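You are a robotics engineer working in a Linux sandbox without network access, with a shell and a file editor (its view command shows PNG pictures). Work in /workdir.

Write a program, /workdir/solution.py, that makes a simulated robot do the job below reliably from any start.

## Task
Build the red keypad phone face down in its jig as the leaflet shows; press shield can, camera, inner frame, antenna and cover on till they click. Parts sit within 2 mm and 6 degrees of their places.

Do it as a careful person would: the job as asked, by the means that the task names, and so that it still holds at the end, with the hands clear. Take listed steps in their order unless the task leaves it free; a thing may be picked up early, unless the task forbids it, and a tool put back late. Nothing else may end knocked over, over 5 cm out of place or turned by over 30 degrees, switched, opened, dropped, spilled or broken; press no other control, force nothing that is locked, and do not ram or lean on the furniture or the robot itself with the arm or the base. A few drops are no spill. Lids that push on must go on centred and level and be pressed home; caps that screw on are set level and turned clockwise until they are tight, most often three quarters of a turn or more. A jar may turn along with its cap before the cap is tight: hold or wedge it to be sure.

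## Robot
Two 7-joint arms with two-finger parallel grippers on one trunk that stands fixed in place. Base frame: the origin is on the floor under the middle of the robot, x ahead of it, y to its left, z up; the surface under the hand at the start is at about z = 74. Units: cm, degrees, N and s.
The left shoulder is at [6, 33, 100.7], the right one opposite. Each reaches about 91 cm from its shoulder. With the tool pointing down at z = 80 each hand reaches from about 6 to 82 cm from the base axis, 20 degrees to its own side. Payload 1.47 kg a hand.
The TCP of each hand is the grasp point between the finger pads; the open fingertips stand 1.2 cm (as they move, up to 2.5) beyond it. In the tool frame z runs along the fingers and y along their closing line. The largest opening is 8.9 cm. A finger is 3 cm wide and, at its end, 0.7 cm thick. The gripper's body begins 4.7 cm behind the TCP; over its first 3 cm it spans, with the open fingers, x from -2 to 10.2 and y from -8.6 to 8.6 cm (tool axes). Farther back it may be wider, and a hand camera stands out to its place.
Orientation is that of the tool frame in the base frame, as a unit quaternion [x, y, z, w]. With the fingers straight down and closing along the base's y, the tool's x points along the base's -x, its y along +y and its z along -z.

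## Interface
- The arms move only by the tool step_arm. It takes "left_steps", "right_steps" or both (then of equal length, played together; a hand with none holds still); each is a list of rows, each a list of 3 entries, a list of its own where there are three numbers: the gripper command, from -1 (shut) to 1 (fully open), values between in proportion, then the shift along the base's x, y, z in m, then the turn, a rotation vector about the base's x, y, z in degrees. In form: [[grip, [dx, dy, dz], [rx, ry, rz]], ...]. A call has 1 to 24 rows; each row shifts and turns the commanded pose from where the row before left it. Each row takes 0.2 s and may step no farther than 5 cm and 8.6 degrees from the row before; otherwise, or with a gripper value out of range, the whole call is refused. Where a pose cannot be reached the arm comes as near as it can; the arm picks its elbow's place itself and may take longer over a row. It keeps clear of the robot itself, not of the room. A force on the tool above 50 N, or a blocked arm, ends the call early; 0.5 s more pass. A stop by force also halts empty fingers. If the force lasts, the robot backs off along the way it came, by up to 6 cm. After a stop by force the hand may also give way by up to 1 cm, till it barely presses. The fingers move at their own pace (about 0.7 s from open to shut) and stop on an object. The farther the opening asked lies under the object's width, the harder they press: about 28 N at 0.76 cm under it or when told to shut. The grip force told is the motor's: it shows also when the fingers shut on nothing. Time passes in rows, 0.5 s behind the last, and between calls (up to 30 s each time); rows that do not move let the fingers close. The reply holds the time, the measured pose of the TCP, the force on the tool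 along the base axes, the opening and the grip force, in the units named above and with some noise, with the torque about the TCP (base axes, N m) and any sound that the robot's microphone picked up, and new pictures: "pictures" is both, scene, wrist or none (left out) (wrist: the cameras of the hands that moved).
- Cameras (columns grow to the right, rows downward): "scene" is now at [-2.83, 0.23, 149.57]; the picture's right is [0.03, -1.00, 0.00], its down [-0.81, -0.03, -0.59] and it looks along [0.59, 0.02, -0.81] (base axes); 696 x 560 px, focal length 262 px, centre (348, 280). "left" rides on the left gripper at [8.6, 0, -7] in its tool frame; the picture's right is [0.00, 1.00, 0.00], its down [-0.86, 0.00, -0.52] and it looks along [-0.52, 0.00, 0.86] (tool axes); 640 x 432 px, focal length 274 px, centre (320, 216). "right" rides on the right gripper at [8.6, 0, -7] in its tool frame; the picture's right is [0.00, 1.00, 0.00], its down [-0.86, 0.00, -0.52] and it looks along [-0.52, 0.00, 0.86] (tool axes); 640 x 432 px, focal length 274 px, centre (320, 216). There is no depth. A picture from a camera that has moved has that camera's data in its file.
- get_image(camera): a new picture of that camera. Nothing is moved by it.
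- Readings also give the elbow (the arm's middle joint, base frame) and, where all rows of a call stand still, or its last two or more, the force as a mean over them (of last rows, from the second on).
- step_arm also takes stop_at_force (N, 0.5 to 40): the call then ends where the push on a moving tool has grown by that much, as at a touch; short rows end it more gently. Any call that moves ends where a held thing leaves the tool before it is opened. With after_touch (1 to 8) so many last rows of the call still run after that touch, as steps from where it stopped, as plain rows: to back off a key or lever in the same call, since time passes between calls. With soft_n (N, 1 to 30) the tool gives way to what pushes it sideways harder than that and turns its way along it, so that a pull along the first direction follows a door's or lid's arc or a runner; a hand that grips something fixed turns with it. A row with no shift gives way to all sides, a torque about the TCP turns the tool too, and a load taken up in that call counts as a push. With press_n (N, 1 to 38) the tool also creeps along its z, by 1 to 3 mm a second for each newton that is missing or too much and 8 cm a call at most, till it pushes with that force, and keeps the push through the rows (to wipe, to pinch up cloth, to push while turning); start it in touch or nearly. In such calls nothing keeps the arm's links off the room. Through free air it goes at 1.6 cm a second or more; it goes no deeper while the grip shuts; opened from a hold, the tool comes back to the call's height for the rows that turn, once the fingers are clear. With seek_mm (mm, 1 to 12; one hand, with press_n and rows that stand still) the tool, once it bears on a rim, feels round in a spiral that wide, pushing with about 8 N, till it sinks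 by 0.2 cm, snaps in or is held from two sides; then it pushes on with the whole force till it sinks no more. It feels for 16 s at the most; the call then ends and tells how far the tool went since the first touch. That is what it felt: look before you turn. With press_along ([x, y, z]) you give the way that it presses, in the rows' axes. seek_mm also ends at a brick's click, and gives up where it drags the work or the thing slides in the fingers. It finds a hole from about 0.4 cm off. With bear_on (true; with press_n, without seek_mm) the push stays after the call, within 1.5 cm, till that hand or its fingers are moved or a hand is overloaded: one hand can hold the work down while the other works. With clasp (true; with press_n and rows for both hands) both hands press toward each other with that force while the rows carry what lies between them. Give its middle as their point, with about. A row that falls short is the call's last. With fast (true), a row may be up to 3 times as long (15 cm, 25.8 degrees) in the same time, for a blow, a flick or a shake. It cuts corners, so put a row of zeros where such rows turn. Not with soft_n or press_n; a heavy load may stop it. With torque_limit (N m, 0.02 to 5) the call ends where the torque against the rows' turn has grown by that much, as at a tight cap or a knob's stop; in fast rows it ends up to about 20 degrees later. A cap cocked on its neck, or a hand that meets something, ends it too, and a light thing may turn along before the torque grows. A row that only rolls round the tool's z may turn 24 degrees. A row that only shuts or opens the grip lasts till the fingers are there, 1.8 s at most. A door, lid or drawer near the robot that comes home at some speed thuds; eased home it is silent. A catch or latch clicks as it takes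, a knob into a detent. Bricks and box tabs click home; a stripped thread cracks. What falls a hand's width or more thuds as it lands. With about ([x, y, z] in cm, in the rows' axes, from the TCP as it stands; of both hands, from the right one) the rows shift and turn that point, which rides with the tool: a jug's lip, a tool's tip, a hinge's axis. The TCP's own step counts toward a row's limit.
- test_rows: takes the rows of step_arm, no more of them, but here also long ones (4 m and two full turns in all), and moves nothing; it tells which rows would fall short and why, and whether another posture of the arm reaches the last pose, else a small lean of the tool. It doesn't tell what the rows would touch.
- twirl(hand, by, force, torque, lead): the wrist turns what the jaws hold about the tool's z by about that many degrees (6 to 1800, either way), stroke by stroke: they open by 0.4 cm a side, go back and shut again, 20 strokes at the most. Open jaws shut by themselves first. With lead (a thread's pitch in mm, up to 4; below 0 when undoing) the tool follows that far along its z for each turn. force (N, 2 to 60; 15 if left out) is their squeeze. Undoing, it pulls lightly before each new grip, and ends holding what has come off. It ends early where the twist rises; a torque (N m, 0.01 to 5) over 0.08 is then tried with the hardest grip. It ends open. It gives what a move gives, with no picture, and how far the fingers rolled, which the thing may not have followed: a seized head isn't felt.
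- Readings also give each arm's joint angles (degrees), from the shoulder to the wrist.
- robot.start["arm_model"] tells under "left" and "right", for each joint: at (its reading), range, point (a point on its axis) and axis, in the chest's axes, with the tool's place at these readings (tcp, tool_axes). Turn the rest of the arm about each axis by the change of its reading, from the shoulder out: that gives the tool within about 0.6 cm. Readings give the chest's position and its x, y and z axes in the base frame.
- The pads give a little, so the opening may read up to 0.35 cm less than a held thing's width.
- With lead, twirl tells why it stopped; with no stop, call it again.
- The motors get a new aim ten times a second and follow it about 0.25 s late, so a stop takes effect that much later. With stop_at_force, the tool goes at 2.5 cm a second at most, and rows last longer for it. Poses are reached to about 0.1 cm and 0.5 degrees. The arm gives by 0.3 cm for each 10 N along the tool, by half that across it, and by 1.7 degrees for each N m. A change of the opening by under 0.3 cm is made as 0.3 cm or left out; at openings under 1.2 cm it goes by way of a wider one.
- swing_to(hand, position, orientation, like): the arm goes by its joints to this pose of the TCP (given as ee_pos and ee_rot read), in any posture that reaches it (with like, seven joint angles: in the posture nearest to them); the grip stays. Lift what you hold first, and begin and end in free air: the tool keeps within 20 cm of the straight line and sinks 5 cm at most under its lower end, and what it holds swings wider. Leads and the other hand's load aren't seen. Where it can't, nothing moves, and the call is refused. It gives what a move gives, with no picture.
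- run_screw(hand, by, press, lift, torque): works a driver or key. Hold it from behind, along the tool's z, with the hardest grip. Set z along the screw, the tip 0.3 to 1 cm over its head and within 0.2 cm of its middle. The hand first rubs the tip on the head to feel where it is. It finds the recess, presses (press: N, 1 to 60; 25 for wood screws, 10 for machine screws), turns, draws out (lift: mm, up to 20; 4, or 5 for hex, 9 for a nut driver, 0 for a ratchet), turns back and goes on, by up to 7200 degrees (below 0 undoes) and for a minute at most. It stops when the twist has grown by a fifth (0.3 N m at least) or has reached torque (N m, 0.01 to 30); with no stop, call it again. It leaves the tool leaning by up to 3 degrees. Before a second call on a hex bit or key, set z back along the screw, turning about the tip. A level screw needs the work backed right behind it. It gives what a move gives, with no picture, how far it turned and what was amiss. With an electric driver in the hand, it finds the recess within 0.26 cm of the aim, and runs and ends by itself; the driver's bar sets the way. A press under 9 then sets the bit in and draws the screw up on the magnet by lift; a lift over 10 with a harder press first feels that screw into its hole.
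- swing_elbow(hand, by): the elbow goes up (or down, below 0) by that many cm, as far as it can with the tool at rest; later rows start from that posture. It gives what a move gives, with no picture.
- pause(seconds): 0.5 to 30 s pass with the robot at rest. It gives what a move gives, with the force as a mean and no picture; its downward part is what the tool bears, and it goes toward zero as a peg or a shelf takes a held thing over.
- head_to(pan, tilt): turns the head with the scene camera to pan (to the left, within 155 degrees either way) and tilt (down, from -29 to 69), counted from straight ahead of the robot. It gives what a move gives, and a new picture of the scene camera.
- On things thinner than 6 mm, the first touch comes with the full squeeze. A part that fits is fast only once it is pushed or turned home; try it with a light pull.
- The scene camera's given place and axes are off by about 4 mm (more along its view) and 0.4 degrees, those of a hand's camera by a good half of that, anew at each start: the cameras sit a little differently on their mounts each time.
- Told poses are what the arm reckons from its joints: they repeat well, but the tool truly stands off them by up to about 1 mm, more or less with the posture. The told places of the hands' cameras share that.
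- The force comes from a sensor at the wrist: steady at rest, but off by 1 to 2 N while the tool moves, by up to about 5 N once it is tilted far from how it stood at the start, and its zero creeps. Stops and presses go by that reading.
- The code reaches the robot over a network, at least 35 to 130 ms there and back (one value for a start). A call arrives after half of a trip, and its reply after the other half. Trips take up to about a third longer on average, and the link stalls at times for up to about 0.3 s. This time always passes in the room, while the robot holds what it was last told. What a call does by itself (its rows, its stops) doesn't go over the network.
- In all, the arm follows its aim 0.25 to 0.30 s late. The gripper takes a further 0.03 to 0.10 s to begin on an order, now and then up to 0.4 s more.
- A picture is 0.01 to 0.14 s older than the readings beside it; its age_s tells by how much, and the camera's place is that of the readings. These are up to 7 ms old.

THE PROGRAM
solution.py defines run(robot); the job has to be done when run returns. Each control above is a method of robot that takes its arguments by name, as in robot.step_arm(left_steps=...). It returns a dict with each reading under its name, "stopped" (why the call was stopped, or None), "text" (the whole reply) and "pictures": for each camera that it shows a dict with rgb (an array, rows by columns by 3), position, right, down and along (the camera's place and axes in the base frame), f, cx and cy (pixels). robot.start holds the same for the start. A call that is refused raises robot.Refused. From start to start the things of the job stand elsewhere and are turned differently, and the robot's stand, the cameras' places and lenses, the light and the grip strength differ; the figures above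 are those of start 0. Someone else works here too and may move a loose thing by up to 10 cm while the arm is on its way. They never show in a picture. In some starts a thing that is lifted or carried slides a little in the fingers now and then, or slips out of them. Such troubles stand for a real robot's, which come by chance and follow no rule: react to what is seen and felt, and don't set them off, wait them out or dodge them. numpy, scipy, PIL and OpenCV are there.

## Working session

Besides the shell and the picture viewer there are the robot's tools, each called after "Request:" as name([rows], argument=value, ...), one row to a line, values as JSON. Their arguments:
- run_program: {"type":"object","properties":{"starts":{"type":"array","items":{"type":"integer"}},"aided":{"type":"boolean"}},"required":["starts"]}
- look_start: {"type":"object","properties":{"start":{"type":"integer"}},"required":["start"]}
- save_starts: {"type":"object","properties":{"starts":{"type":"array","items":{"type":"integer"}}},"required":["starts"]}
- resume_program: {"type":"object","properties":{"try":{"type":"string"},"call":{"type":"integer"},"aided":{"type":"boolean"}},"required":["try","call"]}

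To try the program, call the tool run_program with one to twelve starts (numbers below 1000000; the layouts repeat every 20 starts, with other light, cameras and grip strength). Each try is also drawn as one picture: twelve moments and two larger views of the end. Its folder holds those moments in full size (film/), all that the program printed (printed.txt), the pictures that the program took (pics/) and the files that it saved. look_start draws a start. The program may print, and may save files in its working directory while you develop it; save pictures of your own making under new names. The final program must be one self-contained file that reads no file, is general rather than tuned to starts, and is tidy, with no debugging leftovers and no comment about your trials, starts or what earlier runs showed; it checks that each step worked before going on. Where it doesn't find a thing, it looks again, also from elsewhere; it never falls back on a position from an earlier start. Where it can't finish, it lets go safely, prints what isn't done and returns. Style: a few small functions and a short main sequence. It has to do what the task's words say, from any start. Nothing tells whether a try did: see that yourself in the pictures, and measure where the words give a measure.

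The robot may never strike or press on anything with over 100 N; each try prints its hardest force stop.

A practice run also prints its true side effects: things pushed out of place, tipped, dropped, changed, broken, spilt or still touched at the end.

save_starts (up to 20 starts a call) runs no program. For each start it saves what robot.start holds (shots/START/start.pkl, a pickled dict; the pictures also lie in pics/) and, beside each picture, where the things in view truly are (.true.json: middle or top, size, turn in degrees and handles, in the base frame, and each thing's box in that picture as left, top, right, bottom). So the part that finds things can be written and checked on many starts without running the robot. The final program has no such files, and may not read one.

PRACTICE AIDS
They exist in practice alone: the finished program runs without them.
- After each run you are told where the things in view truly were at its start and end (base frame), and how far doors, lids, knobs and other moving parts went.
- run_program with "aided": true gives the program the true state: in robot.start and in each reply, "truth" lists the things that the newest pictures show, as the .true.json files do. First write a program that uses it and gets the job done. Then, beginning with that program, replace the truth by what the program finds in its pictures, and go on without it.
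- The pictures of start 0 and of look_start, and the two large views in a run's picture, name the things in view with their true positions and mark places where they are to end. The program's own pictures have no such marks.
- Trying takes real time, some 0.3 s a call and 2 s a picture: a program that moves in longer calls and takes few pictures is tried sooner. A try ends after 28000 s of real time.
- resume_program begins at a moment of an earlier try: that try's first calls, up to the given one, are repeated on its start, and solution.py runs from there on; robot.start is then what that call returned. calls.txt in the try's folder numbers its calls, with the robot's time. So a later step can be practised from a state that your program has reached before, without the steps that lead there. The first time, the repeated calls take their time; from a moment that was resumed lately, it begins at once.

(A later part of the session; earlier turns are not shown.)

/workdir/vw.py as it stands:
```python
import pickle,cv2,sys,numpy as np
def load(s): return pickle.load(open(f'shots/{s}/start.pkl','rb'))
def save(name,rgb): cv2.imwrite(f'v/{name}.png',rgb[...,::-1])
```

View /workdir/v/a.png

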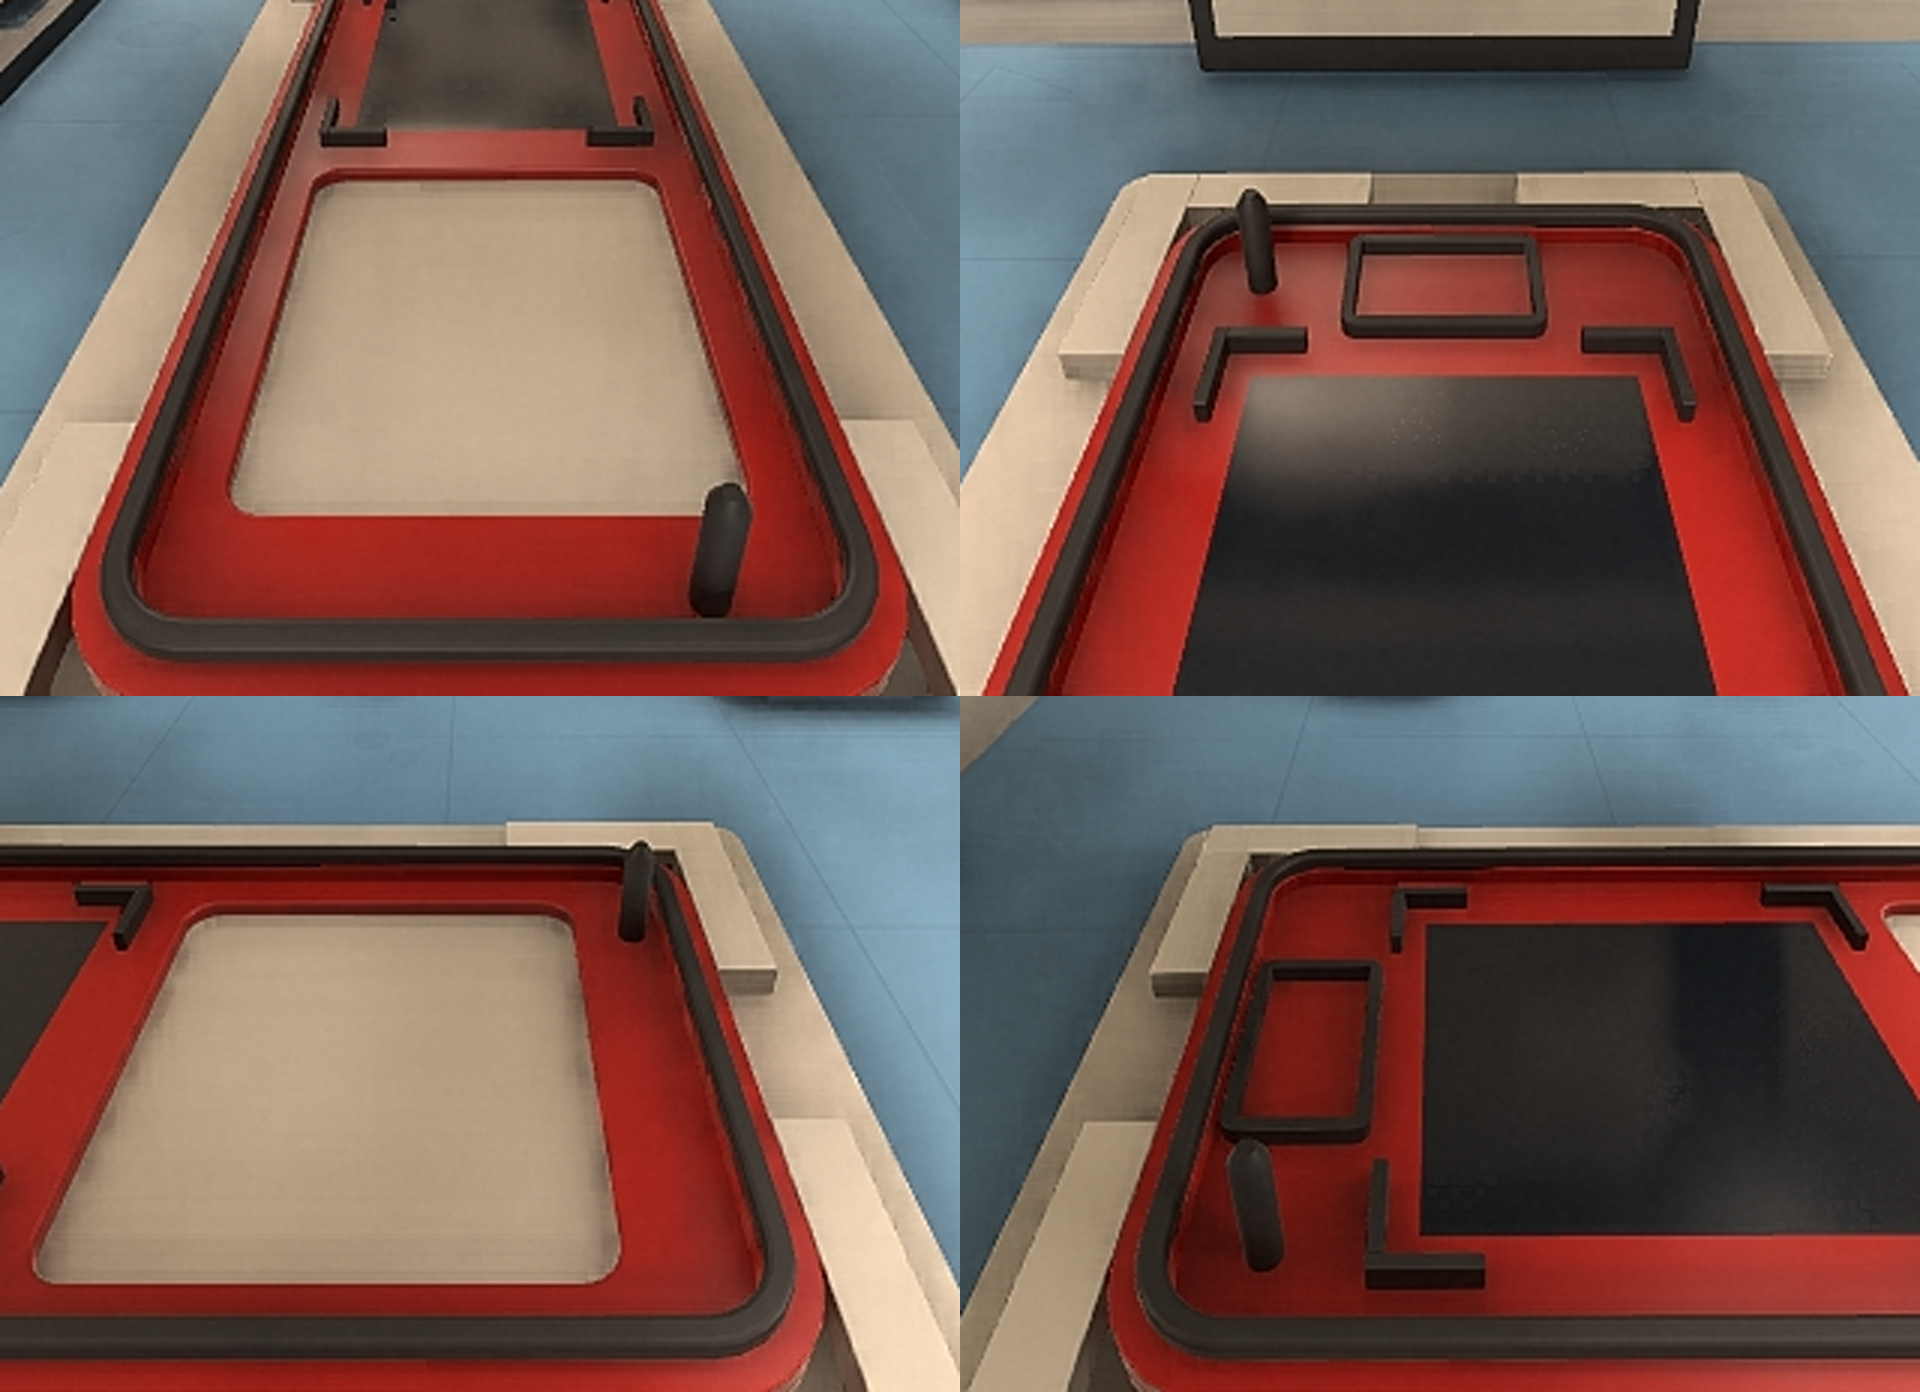

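View /workdir/v/b.png

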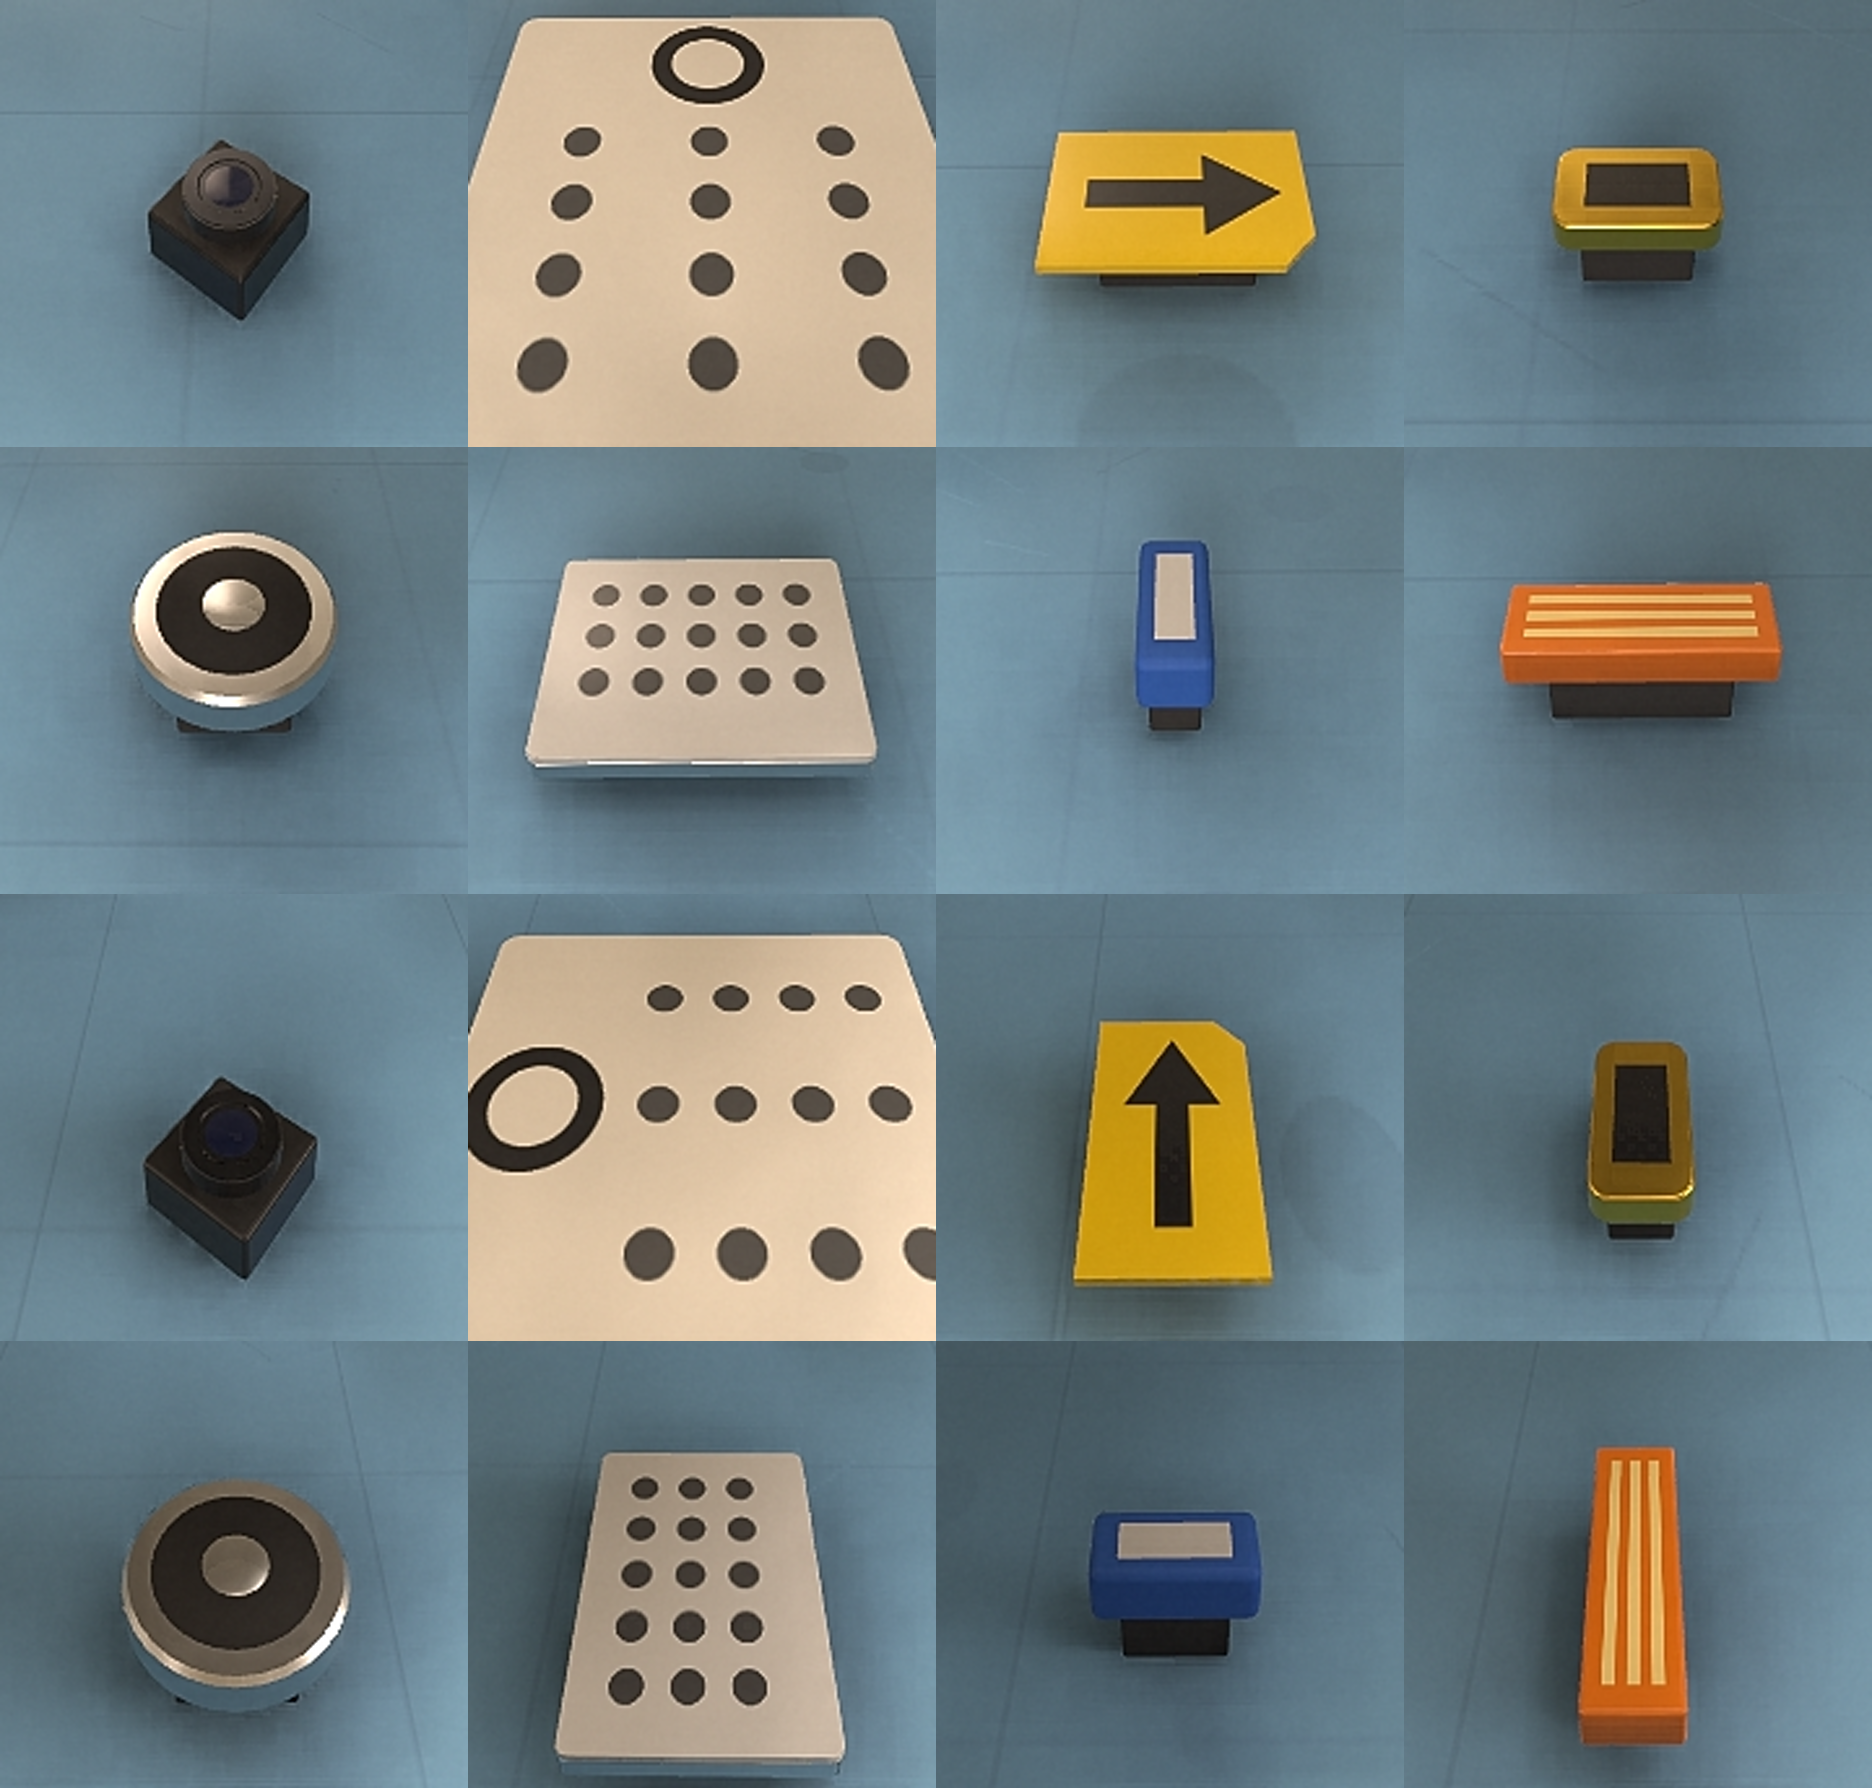

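```bash
cd /workdir; python3 -c "
from vw import *
d=pickle.load(open('d2.pkl','rb'))
f=lambda k:d[k]['rgb'][::-1,::-1]
z=lambda a,s:cv2.resize(a,None,fx=s,fy=s,interpolation=cv2.INTER_CUBIC)
save('a',np.vstack([np.hstack([z(f(i+'_l_0_30_4.5')[200:432,160:480],2) for i in r]) for r in (('boardA','boardB','boardC'),('frameA','frameB','frameC'),('screen','battery','cover'))]))
"
```

```text
(no output)
```

View /workdir/v/a.png

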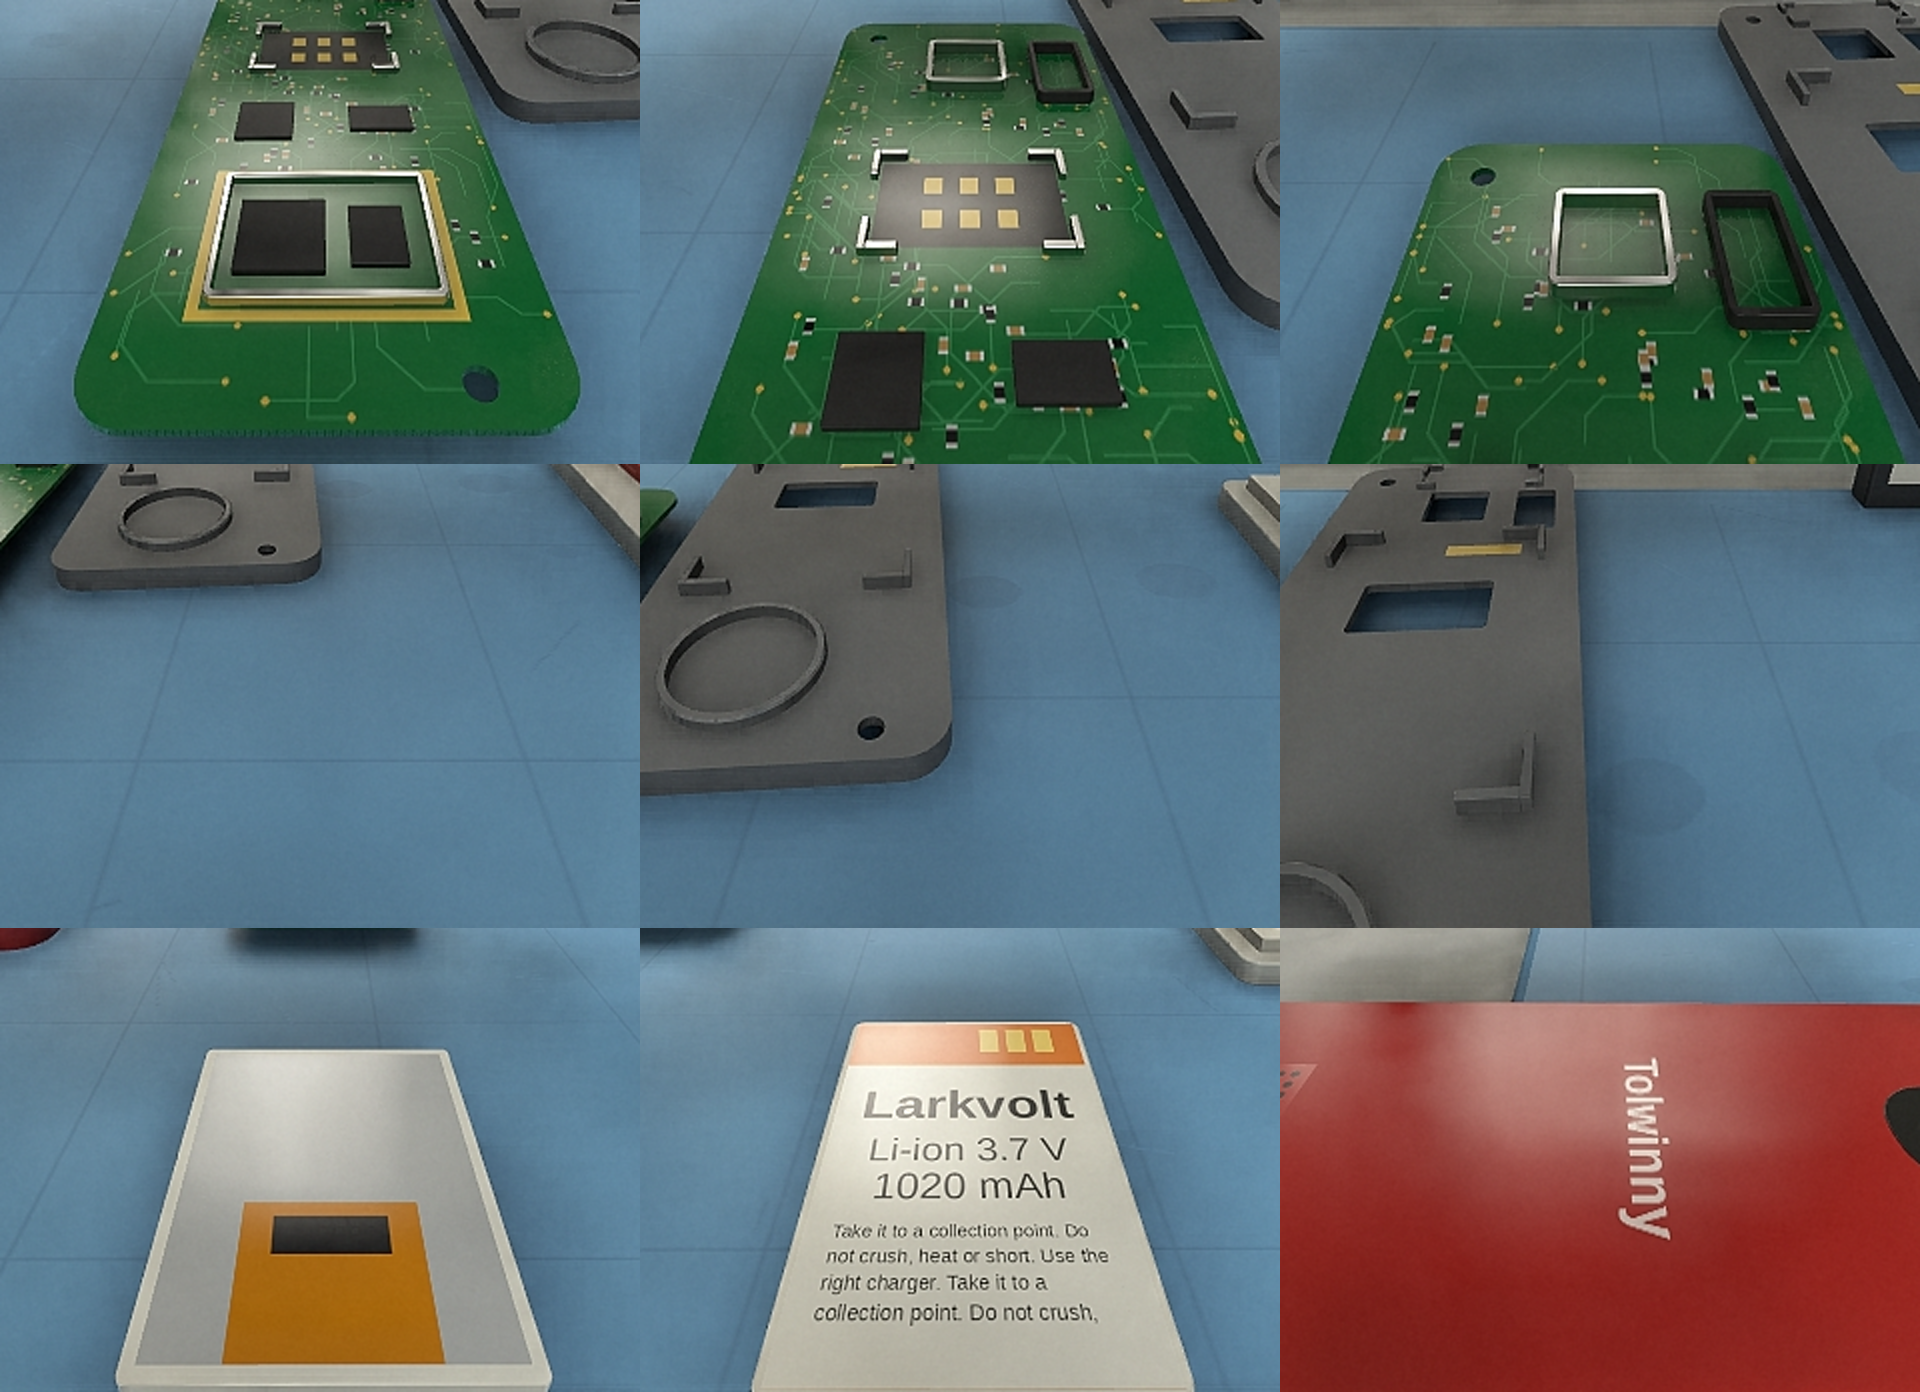

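```bash
cd /workdir; cat > cal0.py <<'E'
from vw import *
from scipy.optimize import least_squares
from scipy.spatial.transform import Rotation as Rot
np.set_printoptions(precision=3,suppress=True,linewidth=200)
d=pickle.load(open('d2.pkl','rb'))
def RC(p): return np.array([p['right'],p['down'],p['along']]), np.array(p['position'])
def proj(p,X,c=np.zeros(10)):
    R,t=RC(p); Y=(X-t)@R.T; Y=Rot.from_rotvec(c[3:6]).apply((Y-c[:3]).reshape(-1,3)).reshape(Y.shape)
    n=Y[...,:2]/Y[...,2:]; r2=(n**2).sum(-1,keepdims=True)
    return n*(1+c[7]*r2)*p['f']*(1+c[6])+[p['cx']-.5+c[8],p['cy']-.5+c[9]]
def ortho(p,c0,half,z,s,c=np.zeros(10)):
    # up=+x, left=+y
    nx,ny=int(2*half[0]*s),int(2*half[1]*s)
    xs=c0[0]+half[0]-(np.arange(nx)+.5)/s; ys=c0[1]+half[1]-(np.arange(ny)+.5)/s
    X=np.stack(np.broadcast_arrays(xs[:,None],ys[None,:],z),-1)
    uv=proj(p,X,c).astype('float32')
    return cv2.remap(p['rgb'],uv[...,0],uv[...,1],cv2.INTER_CUBIC),xs,ys
if __name__=='__main__':
    obs=[]
    keys=[k for k in d if d[k]['side']=='right']
    sets=[((38,-16.5),75.8,[(x,y) for x in (0.37,-0.32,-1.02,-1.71) for y in (1.25,0,-1.25)],0.18),((54,-16.5),75.4,[(x,y) for x in (0.6,0.1,-0.4) for y in (1,.5,0,-.5,-1)],0.13)]
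    P=[];c=np.zeros(10)
    for c0,z,pts,r in sets: P+= [[c0[0]+x,c0[1]+y,z] for x,y in pts]
    P=np.array(P)
    for it in range(2):
      obs=[]; base=0
      for c0,z,pts,r in sets:
        PP=P[base:base+len(pts)]; z=PP[:,2].mean()
        for k in keys:
            p=d[k]; uv=proj(p,PP,c); R,t=RC(p)
            if (((PP-t)@R[2])<2).any() or uv.min()<8 or uv[:,0].max()>630 or uv[:,1].max()>400 or np.linalg.norm(PP[0]-t)>19: continue
            im,xs,ys=ortho(p,c0,(3,3),z,50,c); g=im.astype(float).mean(2)
            bh=cv2.morphologyEx(g,cv2.MORPH_BLACKHAT,cv2.getStructuringElement(cv2.MORPH_ELLIPSE,(31,31)))
            n,lab,st,cen=cv2.connectedComponentsWithStats((bh>0.45*np.percentile(bh[100:200,100:200],98)).astype('uint8'))
            ok=[i for i in range(1,n) if .5<st[i,4]/(np.pi*r*r*2500)<1.7 and .7<st[i,2]/st[i,3]<1.4]
            C=np.array([[xs[0]-cen[i][1]/50,ys[0]-cen[i][0]/50] for i in ok]).reshape(-1,2)
            if len(C)!=len(pts): continue
            sh=C.mean(0)-PP[:,:2].mean(0)
            for j,q in enumerate(PP):
                i=np.argmin(np.linalg.norm(C-sh-q[:2],axis=1))
                if np.linalg.norm(C[i]-sh-q[:2])<.15: obs.append((k,base+j,proj(p,np.r_[C[i],z],c)))
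        base+=len(pts)
      ks=sorted({o[0] for o in obs}); print(len(obs),len(ks))
      by={k:(np.array([o[1] for o in obs if o[0]==k]),np.array([o[2] for o in obs if o[0]==k])) for k in ks}
      for free in ([0,1,2,3,4,5],[0,1,2,3,4,5,6],[0,1,2,3,4,5,6,7],list(range(10))):
        def res(v):
            cc=np.zeros(10); cc[free]=v[:len(free)]; Q=v[len(free):].reshape(-1,3)
            return np.concatenate([(proj(d[k],Q[i],cc)-u).ravel() for k,(i,u) in by.items()])
        s=least_squares(res,np.r_[np.zeros(len(free)),P.ravel()],loss='soft_l1',f_scale=.3)
        cc=np.zeros(10); cc[free]=s.x[:len(free)]; Q=s.x[len(free):].reshape(-1,3)
        print('rms',s.fun.std(),cc[:3],np.degrees(cc[3:6]),cc[6:], Q[:12].mean(0),Q[12:].mean(0))
        if len(free)==8: c,P2=cc,Q
      P=P2
    for k,(i,u) in by.items():
        e=proj(d[k],P[i],c)-u; print(k,len(i),u.mean(0).round(),e.mean(0),e.std(0))
    print(P)
    np.save('cal_r.npy',c)
E
python3 cal0.py
```

```text
420 29
rms 0.23470422749398998 [-0.02   0.003 -0.245] [ 0.33 -0.16 -0.26] [0. 0. 0. 0.] [ 37.285 -16.539  75.688] [ 54.051 -16.536  75.323]
rms 0.23426826049743563 [-0.02   0.002 -0.251] [ 0.328 -0.159 -0.261] [0.001 0.    0.    0.   ] [ 37.285 -16.539  75.685] [ 54.051 -16.536  75.321]
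rms 0.23391694976463856 [-0.019  0.003 -0.251] [ 0.324 -0.158 -0.261] [0.001 0.    0.    0.   ] [ 37.285 -16.539  75.685] [ 54.051 -16.536  75.32 ]
rms 0.2272727038971765 [-0.014  0.003 -0.21 ] [ 0.103 -0.175 -0.259] [-0.004  0.001  0.262 -1.153] [ 37.287 -16.539  75.69 ] [ 54.049 -16.536  75.327]
411 28
rms 0.23778992982373842 [-0.02   0.012 -0.249] [ 0.301 -0.157 -0.257] [0. 0. 0. 0.] [ 37.285 -16.54   75.692] [ 54.05  -16.536  75.329]
rms 0.2376760818754983 [-0.019  0.011 -0.252] [ 0.301 -0.157 -0.258] [0. 0. 0. 0.] [ 37.285 -16.539  75.691] [ 54.05  -16.536  75.327]
rms 0.23716130841772726 [-0.019  0.013 -0.253] [ 0.294 -0.155 -0.258] [0. 0. 0. 0.] [ 37.285 -16.539  75.69 ] [ 54.05  -16.536  75.327]
rms 0.23100095668276222 [-0.014  0.012 -0.216] [ 0.104 -0.175 -0.255] [-0.003  0.001  0.285 -0.997] [ 37.286 -16.54   75.694] [ 54.048 -16.537  75.332]
camera_r_-90_30_4 12 [397. 230.] [0.273 0.081] [0.063 0.058]
camera_r_0_0_0 12 [138. 152.] [-0.493 -0.221] [0.052 0.073]
camera_r_0_30_4.5 12 [109. 189.] [ 0.258 -0.21 ] [0.067 0.046]
can_r_-90_30_4 15 [324.  79.] [-0.414 -0.09 ] [0.037 0.03 ]
can_r_0_0_0 15 [321.  56.] [0.025 0.297] [0.042 0.04 ]
can_r_0_0_7 15 [317. 222.] [-0.227  0.247] [0.045 0.068]
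can_r_0_30_4.5 15 [320.  98.] [0.158 0.025] [0.04  0.061]
card_r_0_0_7 12 [518. 182.] [ 0.157 -0.271] [0.061 0.043]
earpiece_r_0_0_0 15 [482. 217.] [-0.097 -0.265] [0.039 0.045]
earpiece_r_0_30_4.5 15 [486. 222.] [-0.247 -0.308] [0.047 0.017]
keymat_r_-90_30_4 12 [291.  85.] [ 0.21  -0.122] [0.067 0.052]
keymat_r_0_0_7 12 [319. 213.] [ 0.118 -0.238] [0.029 0.046]
keymat_r_0_30_4.5 12 [316.  77.] [-0.147  0.111] [0.079 0.043]
loudspeaker_r_0_0_0 15 [320. 218.] [-0.044  0.18 ] [0.047 0.045]
loudspeaker_r_0_0_7 15 [320. 320.] [-0.376 -0.012] [0.05  0.063]
loudspeaker_r_0_30_4.5 15 [318. 226.] [-0.065  0.082] [0.048 0.02 ]
motor_r_0_0_0 15 [541.  50.] [0.368 0.181] [0.039 0.047]
motor_r_0_0_7 15 [485. 222.] [ 0.201 -0.36 ] [0.017 0.035]
shellA_r_-90_0_0 15 [482. 268.] [-0.222  0.289] [0.048 0.045]
shellA_r_-90_30_5 15 [470. 253.] [ 0.013 -0.349] [0.051 0.031]
shellA_r_0_0_0 15 [119. 253.] [ 0.136 -0.163] [0.026 0.056]
shellA_r_0_30_4.5 15 [124. 242.] [ 0.087 -0.255] [0.063 0.042]
shellB_r_-90_0_0 27 [274. 272.] [-0.066  0.299] [0.045 0.107]
shellB_r_-90_30_5 15 [403. 253.] [-0.016  0.036] [0.08  0.028]
shellB_r_0_0_0 15 [ 88. 183.] [-0.287 -0.028] [0.026 0.027]
shellB_r_0_30_4.5 15 [ 69. 204.] [0.607 0.106] [0.051 0.021]
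shellC_r_-90_0_0 15 [338. 268.] [0.107 0.35 ] [0.045 0.032]
shellC_r_0_0_7 15 [108. 242.] [-0.065  0.197] [0.028 0.033]
[[ 38.32  -15.284  75.691]
 [ 38.322 -16.541  75.69 ]
 [ 38.321 -17.795  75.693]
 [ 37.629 -15.284  75.69 ]
 [ 37.631 -16.54   75.689]
 [ 37.631 -17.795  75.691]
 [ 36.939 -15.283  75.69 ]
 [ 36.939 -16.54   75.69 ]
 [ 36.94  -17.794  75.691]
 [ 36.248 -15.284  75.688]
 [ 36.249 -16.54   75.689]
 [ 36.25  -17.794  75.69 ]
 [ 54.552 -15.537  75.327]
 [ 54.551 -16.036  75.328]
 [ 54.55  -16.535  75.329]
 [ 54.548 -17.036  75.328]
 [ 54.549 -17.534  75.328]
 [ 54.051 -15.537  75.326]
 [ 54.05  -16.036  75.327]
 [ 54.05  -16.536  75.328]
 [ 54.048 -17.036  75.328]
 [ 54.049 -17.535  75.327]
 [ 53.552 -15.537  75.324]
 [ 53.552 -16.036  75.325]
 [ 53.551 -16.537  75.325]
 [ 53.55  -17.037  75.326]
 [ 53.55  -17.535  75.326]]
```

```bash
cd /workdir; cat > og.py <<'E'
from cal0 import *
cr=np.load('cal_r.npy')
def og(k,c0,half,z,s,c=None,org=None,step=.5):
    p=d[k]; c=(cr if p['side']=='right' else np.zeros(10)) if c is None else c
    im,xs,ys=ortho(p,c0,half,z,s,c); im=np.ascontiguousarray(im); org=c0 if org is None else org
    for x in np.arange(-8,8.01,step):
        r=(c0[0]+half[0]-org[0]-x)*s-.5
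        if 0<=r<im.shape[0]:
            im[int(round(r)),::6]=(0,255,255); cv2.putText(im,'%g'%round(x,2),(0,int(r)-2),0,.4,(255,255,0),1)
        r=(c0[1]+half[1]-org[1]-x)*s-.5
        if 0<=r<im.shape[1]:
            im[::6,int(round(r))]=(0,255,255); cv2.putText(im,'%g'%round(x,2),(int(r)+2,12),0,.4,(255,255,0),1)
    return im
E
python3 -c "
from og import *
o=(49,-6.04)
save('a',np.hstack([np.vstack([og('shellC_r_0_0_0',(52.75,-6.04),(3.75,4.2),75.28,110,org=o),og('shellA_r_0_0_0',(45.25,-6.04),(3.75,4.2),75.28,110,org=o)]),np.vstack([og('shellC_r_-90_30_5',(52.75,-6.04),(3.75,4.2),75.28,110,org=o),og('shellA_r_-90_30_5',(45.25,-6.04),(3.75,4.2),75.28,110,org=o)])]))
"
```

```text
(no output)
```

View /workdir/v/a.png

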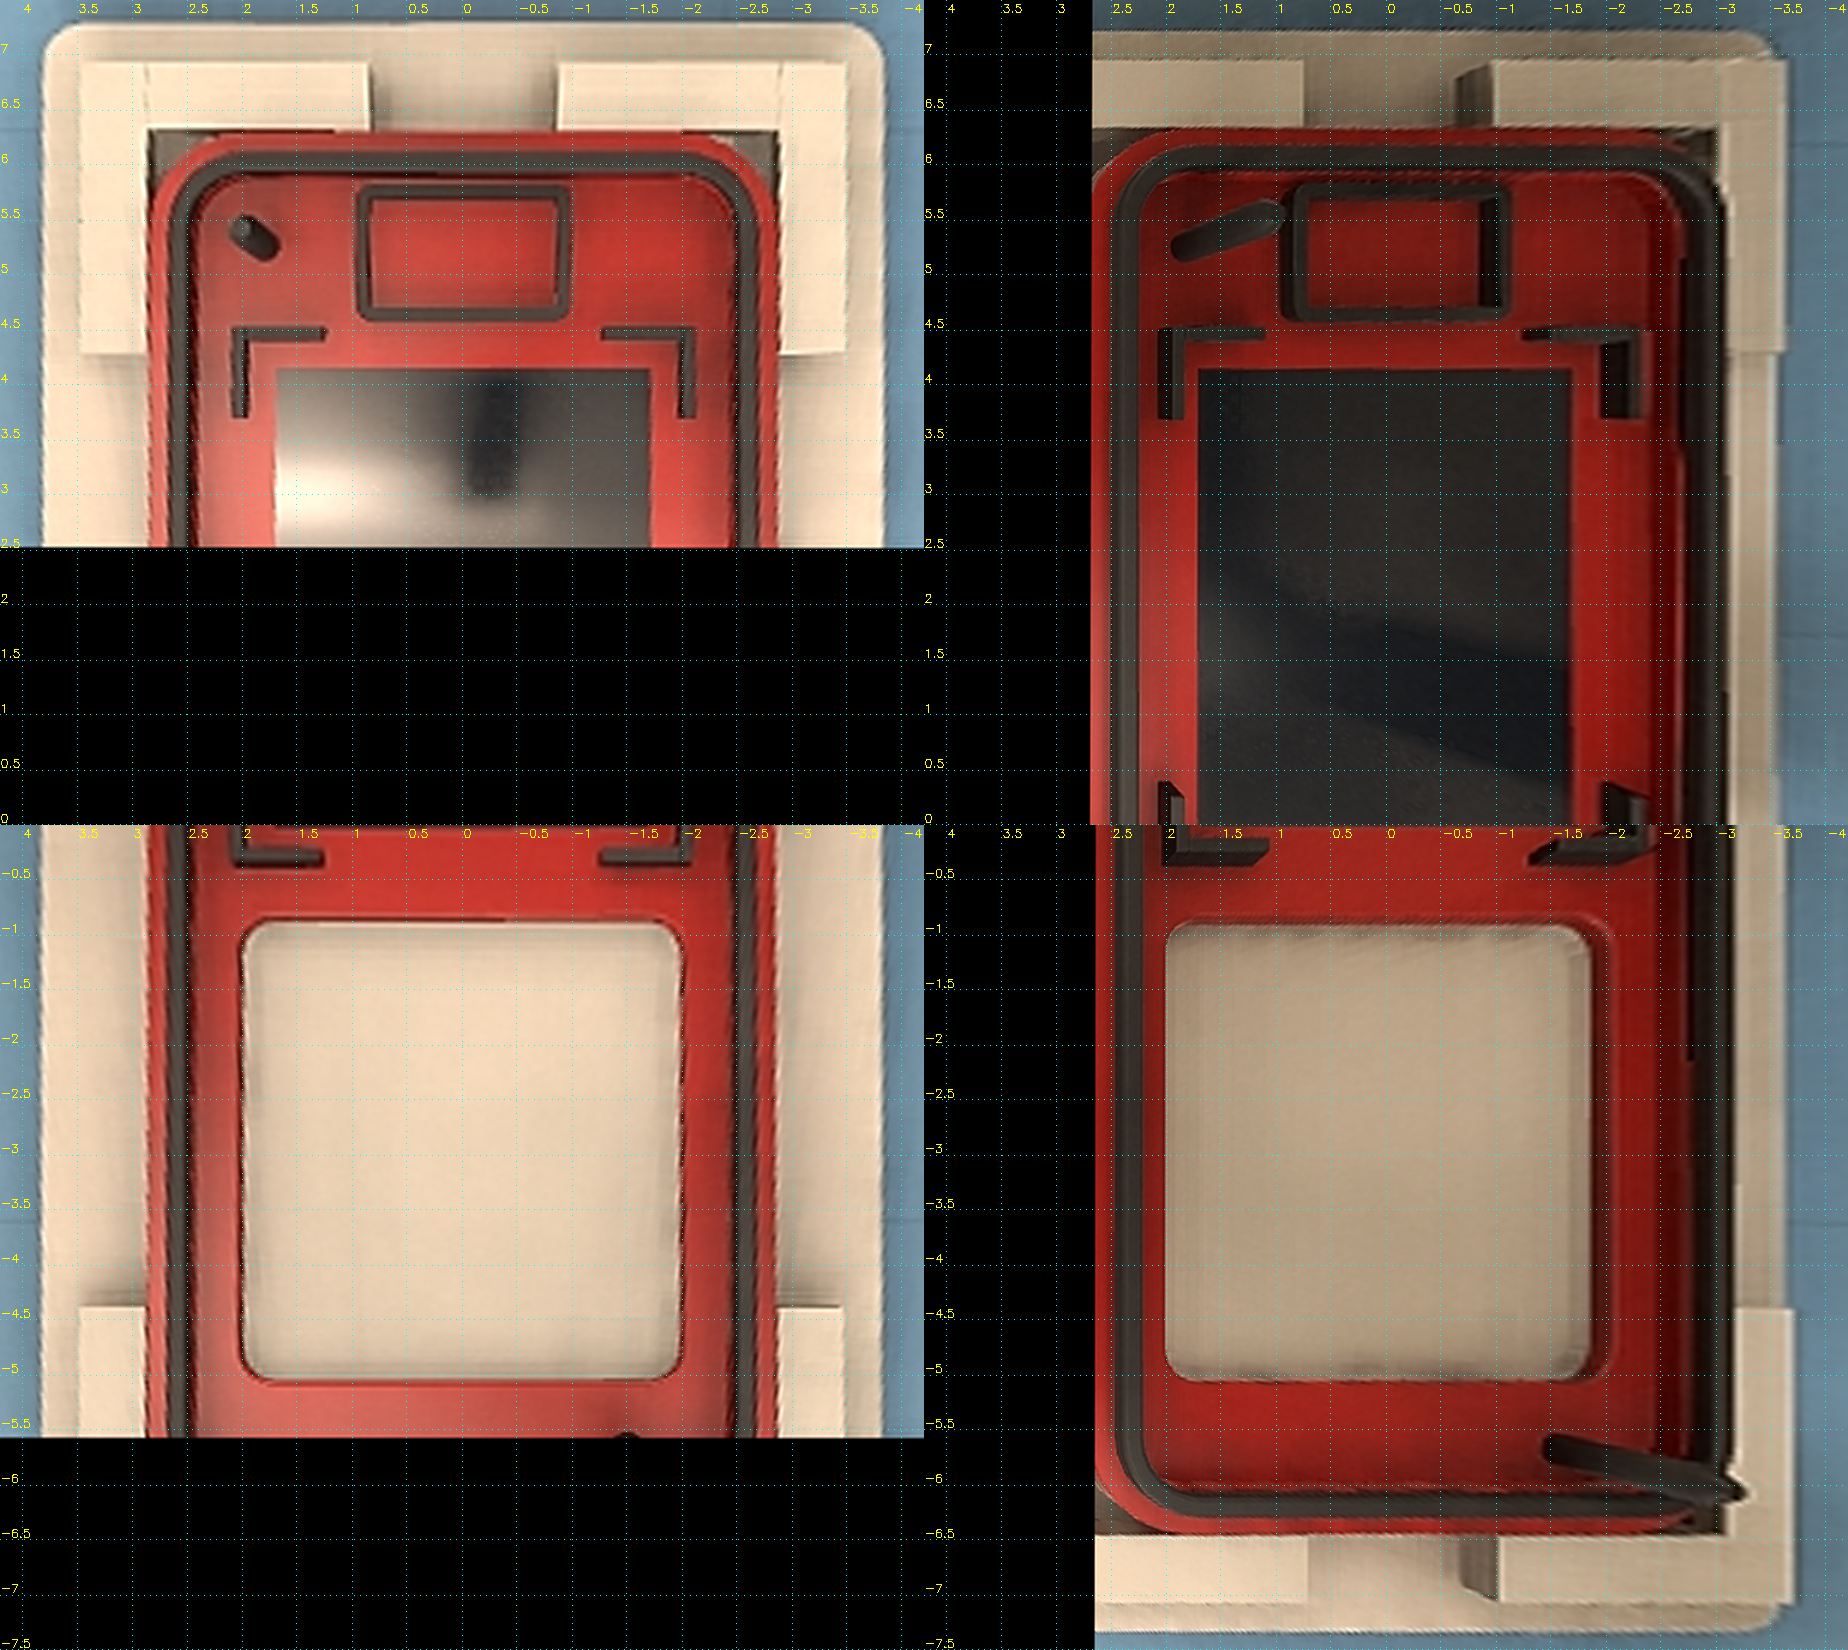

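```bash
cd /workdir; cat > cal1.py <<'E'
from cal0 import *
from scipy.sparse import lil_matrix
keys=[k for k in d if d[k]['side']=='left']
c=np.zeros(10); c0=(49.5,12.5); z=75.42; S=30
def prep(im):
    g=im.astype('float32').mean(2); g=cv2.GaussianBlur(g,(0,0),1.2)-cv2.GaussianBlur(g,(0,0),6); return g
for it in range(3):
    ref,xs,ys=ortho(d['boardA_l_0_0_0'],c0,(7,3.5),z,S,c); R=prep(ref)
    pts=[(r,q) for r in range(50,380,22) for q in range(52,165,18)]
    P=np.array([[xs[r],ys[q],z] for r,q in pts]); by={}
    for k in keys:
        p=d[k]; Rm,t=RC(p); I=prep(ortho(p,c0,(7,3.5),z,S,c)[0]); ii=[];uu=[]
        for j,(r,q) in enumerate(pts):
            if np.linalg.norm(P[j]-t)>20 or (P[j]-t)@Rm[2]<2: continue
            T=R[r-11:r+12,q-11:q+12]; w=20 if it==0 else 8
            m=cv2.matchTemplate(I[r-11-w:r+12+w,q-11-w:q+12+w],T,cv2.TM_CCOEFF_NORMED)
            a,b=np.unravel_index(m.argmax(),m.shape)
            if m.max()<.9 or not(0<a<2*w and 0<b<2*w): continue
            sp=lambda l,c_,r_:.5*(l-r_)/(l-2*c_+r_)
            da=a-w+sp(*m[a-1:a+2,b]); db=b-w+sp(*m[a,b-1:b+2])
            ii.append(j); uu.append(proj(p,P[j]-[da/S,db/S,0],c))
        if len(ii)>8: by[k]=(np.array(ii),np.array(uu))
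    def res(v):
        cc=np.r_[v[:6],0,0,0,0]; Q=P.copy(); Q[:,:2]+=v[6:8]; Q[:,2]=v[8]
        return np.concatenate([(proj(d[k],Q[i],cc)-u).ravel() for k,(i,u) in by.items()])
    s=least_squares(res,np.r_[c[:6],0,0,z],loss='cauchy',f_scale=.3)
    c=np.r_[s.x[:6],0,0,0,0]; z=s.x[8]; print(len(by),np.median(abs(s.fun)),c[:3],np.degrees(c[3:6]),s.x[6:])
print(list(by)); np.save('cal_l.npy',c)
E
python3 cal1.py; sed -i "s/else np.zeros(10)) if/else np.load('cal_l.npy')) if/" og.py; python3 -c "
from og import *
o=(49.5,12.5); f=(55.1,7.0)
save('a',np.hstack([np.vstack([og('boardB_l_0_0_0',(52.75,12.5),(3.25,3),75.42,110,org=o),og('boardA_l_0_0_0',(46.25,12.5),(3.25,3),75.42,110,org=o)]),np.vstack([og('screen_l_0_0_7',(36,12.5),(3.25,3),75.6,110),og('battery_l_0_0_7',(36,4),(3.25,3),75.8,110)]),np.vstack([og('keymat_r_0_0_7',(38,-16.54),(3.25,3),75.69,110),og('can_r_0_0_0',(54,-16.536),(1.625,3),75.327,110),og('card_r_0_0_0',(39.5,-25.04),(1.625,3),75.3,110)[:357],np.zeros((1,660,3),'uint8')])]))
"
```

```text
23 0.27095284374101425 [ 0.121 -0.04  -0.118] [ 0.029  0.079 -0.046] [-0.084  0.102 75.47 ]
17 0.13774347221982453 [ 0.142 -0.047 -0.131] [ 0.014  0.12  -0.045] [-0.015  0.01  75.465]
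18 0.11967126043802523 [ 0.118 -0.054 -0.13 ] [ 0.014  0.123 -0.054] [-0.008 -0.027 75.458]
['screen_l_0_0_0', 'frameA_l_0_0_0', 'frameB_l_0_0_0', 'boardC_l_0_0_0', 'boardB_l_0_0_0', 'boardA_l_0_0_0', 'cover_l_0_0_0', 'boardA_l_0_0_7', 'boardB_l_0_0_7', 'boardC_l_0_0_7', 'frameC_l_0_0_7', 'frameB_l_0_0_7', 'frameA_l_0_30_4.5', 'boardC_l_0_30_4.5', 'boardB_l_0_30_4.5', 'boardA_l_0_30_4.5', 'screen_l_-90_30_5', 'cover_l_-90_0_0']Traceback (most recent call last):
  File "<string>", line 4, in <module>
    save('a',np.hstack([np.vstack([og('boardB_l_0_0_0',(52.75,12.5),(3.25,3),75.42,110,org=o),og('boardA_l_0_0_0',(46.25,12.5),(3.25,3),75.42,110,org=o)]),np.vstack([og('screen_l_0_0_7',(36,12.5),(3.25,3),75.6,110),og('battery_l_0_0_7',(36,4),(3.25,3),75.8,110)]),np.vstack([og('keymat_r_0_0_7',(38,-16.54),(3.25,3),75.69,110),og('can_r_0_0_0',(54,-16.536),(1.625,3),75.327,110),og('card_r_0_0_0',(39.5,-25.04),(1.625,3),75.3,110)[:357],np.zeros((1,660,3),'uint8')])]))
                                   ~~^^^^^^^^^^^^^^^^^^^^^^^^^^^^^^^^^^^^^^^^^^^^^^^^^^^^^^^^
  File "/workdir/og.py", line 12, in og
    im[::6,int(round(r))]=(0,255,255); cv2.putText(im,'%g'%round(x,2),(int(r)+2,12),0,.4,(255,255,0),1)
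    ~~^^^^^^^^^^^^^^^^^^^
IndexError: index 660 is out of bounds for axis 1 with size 660
```

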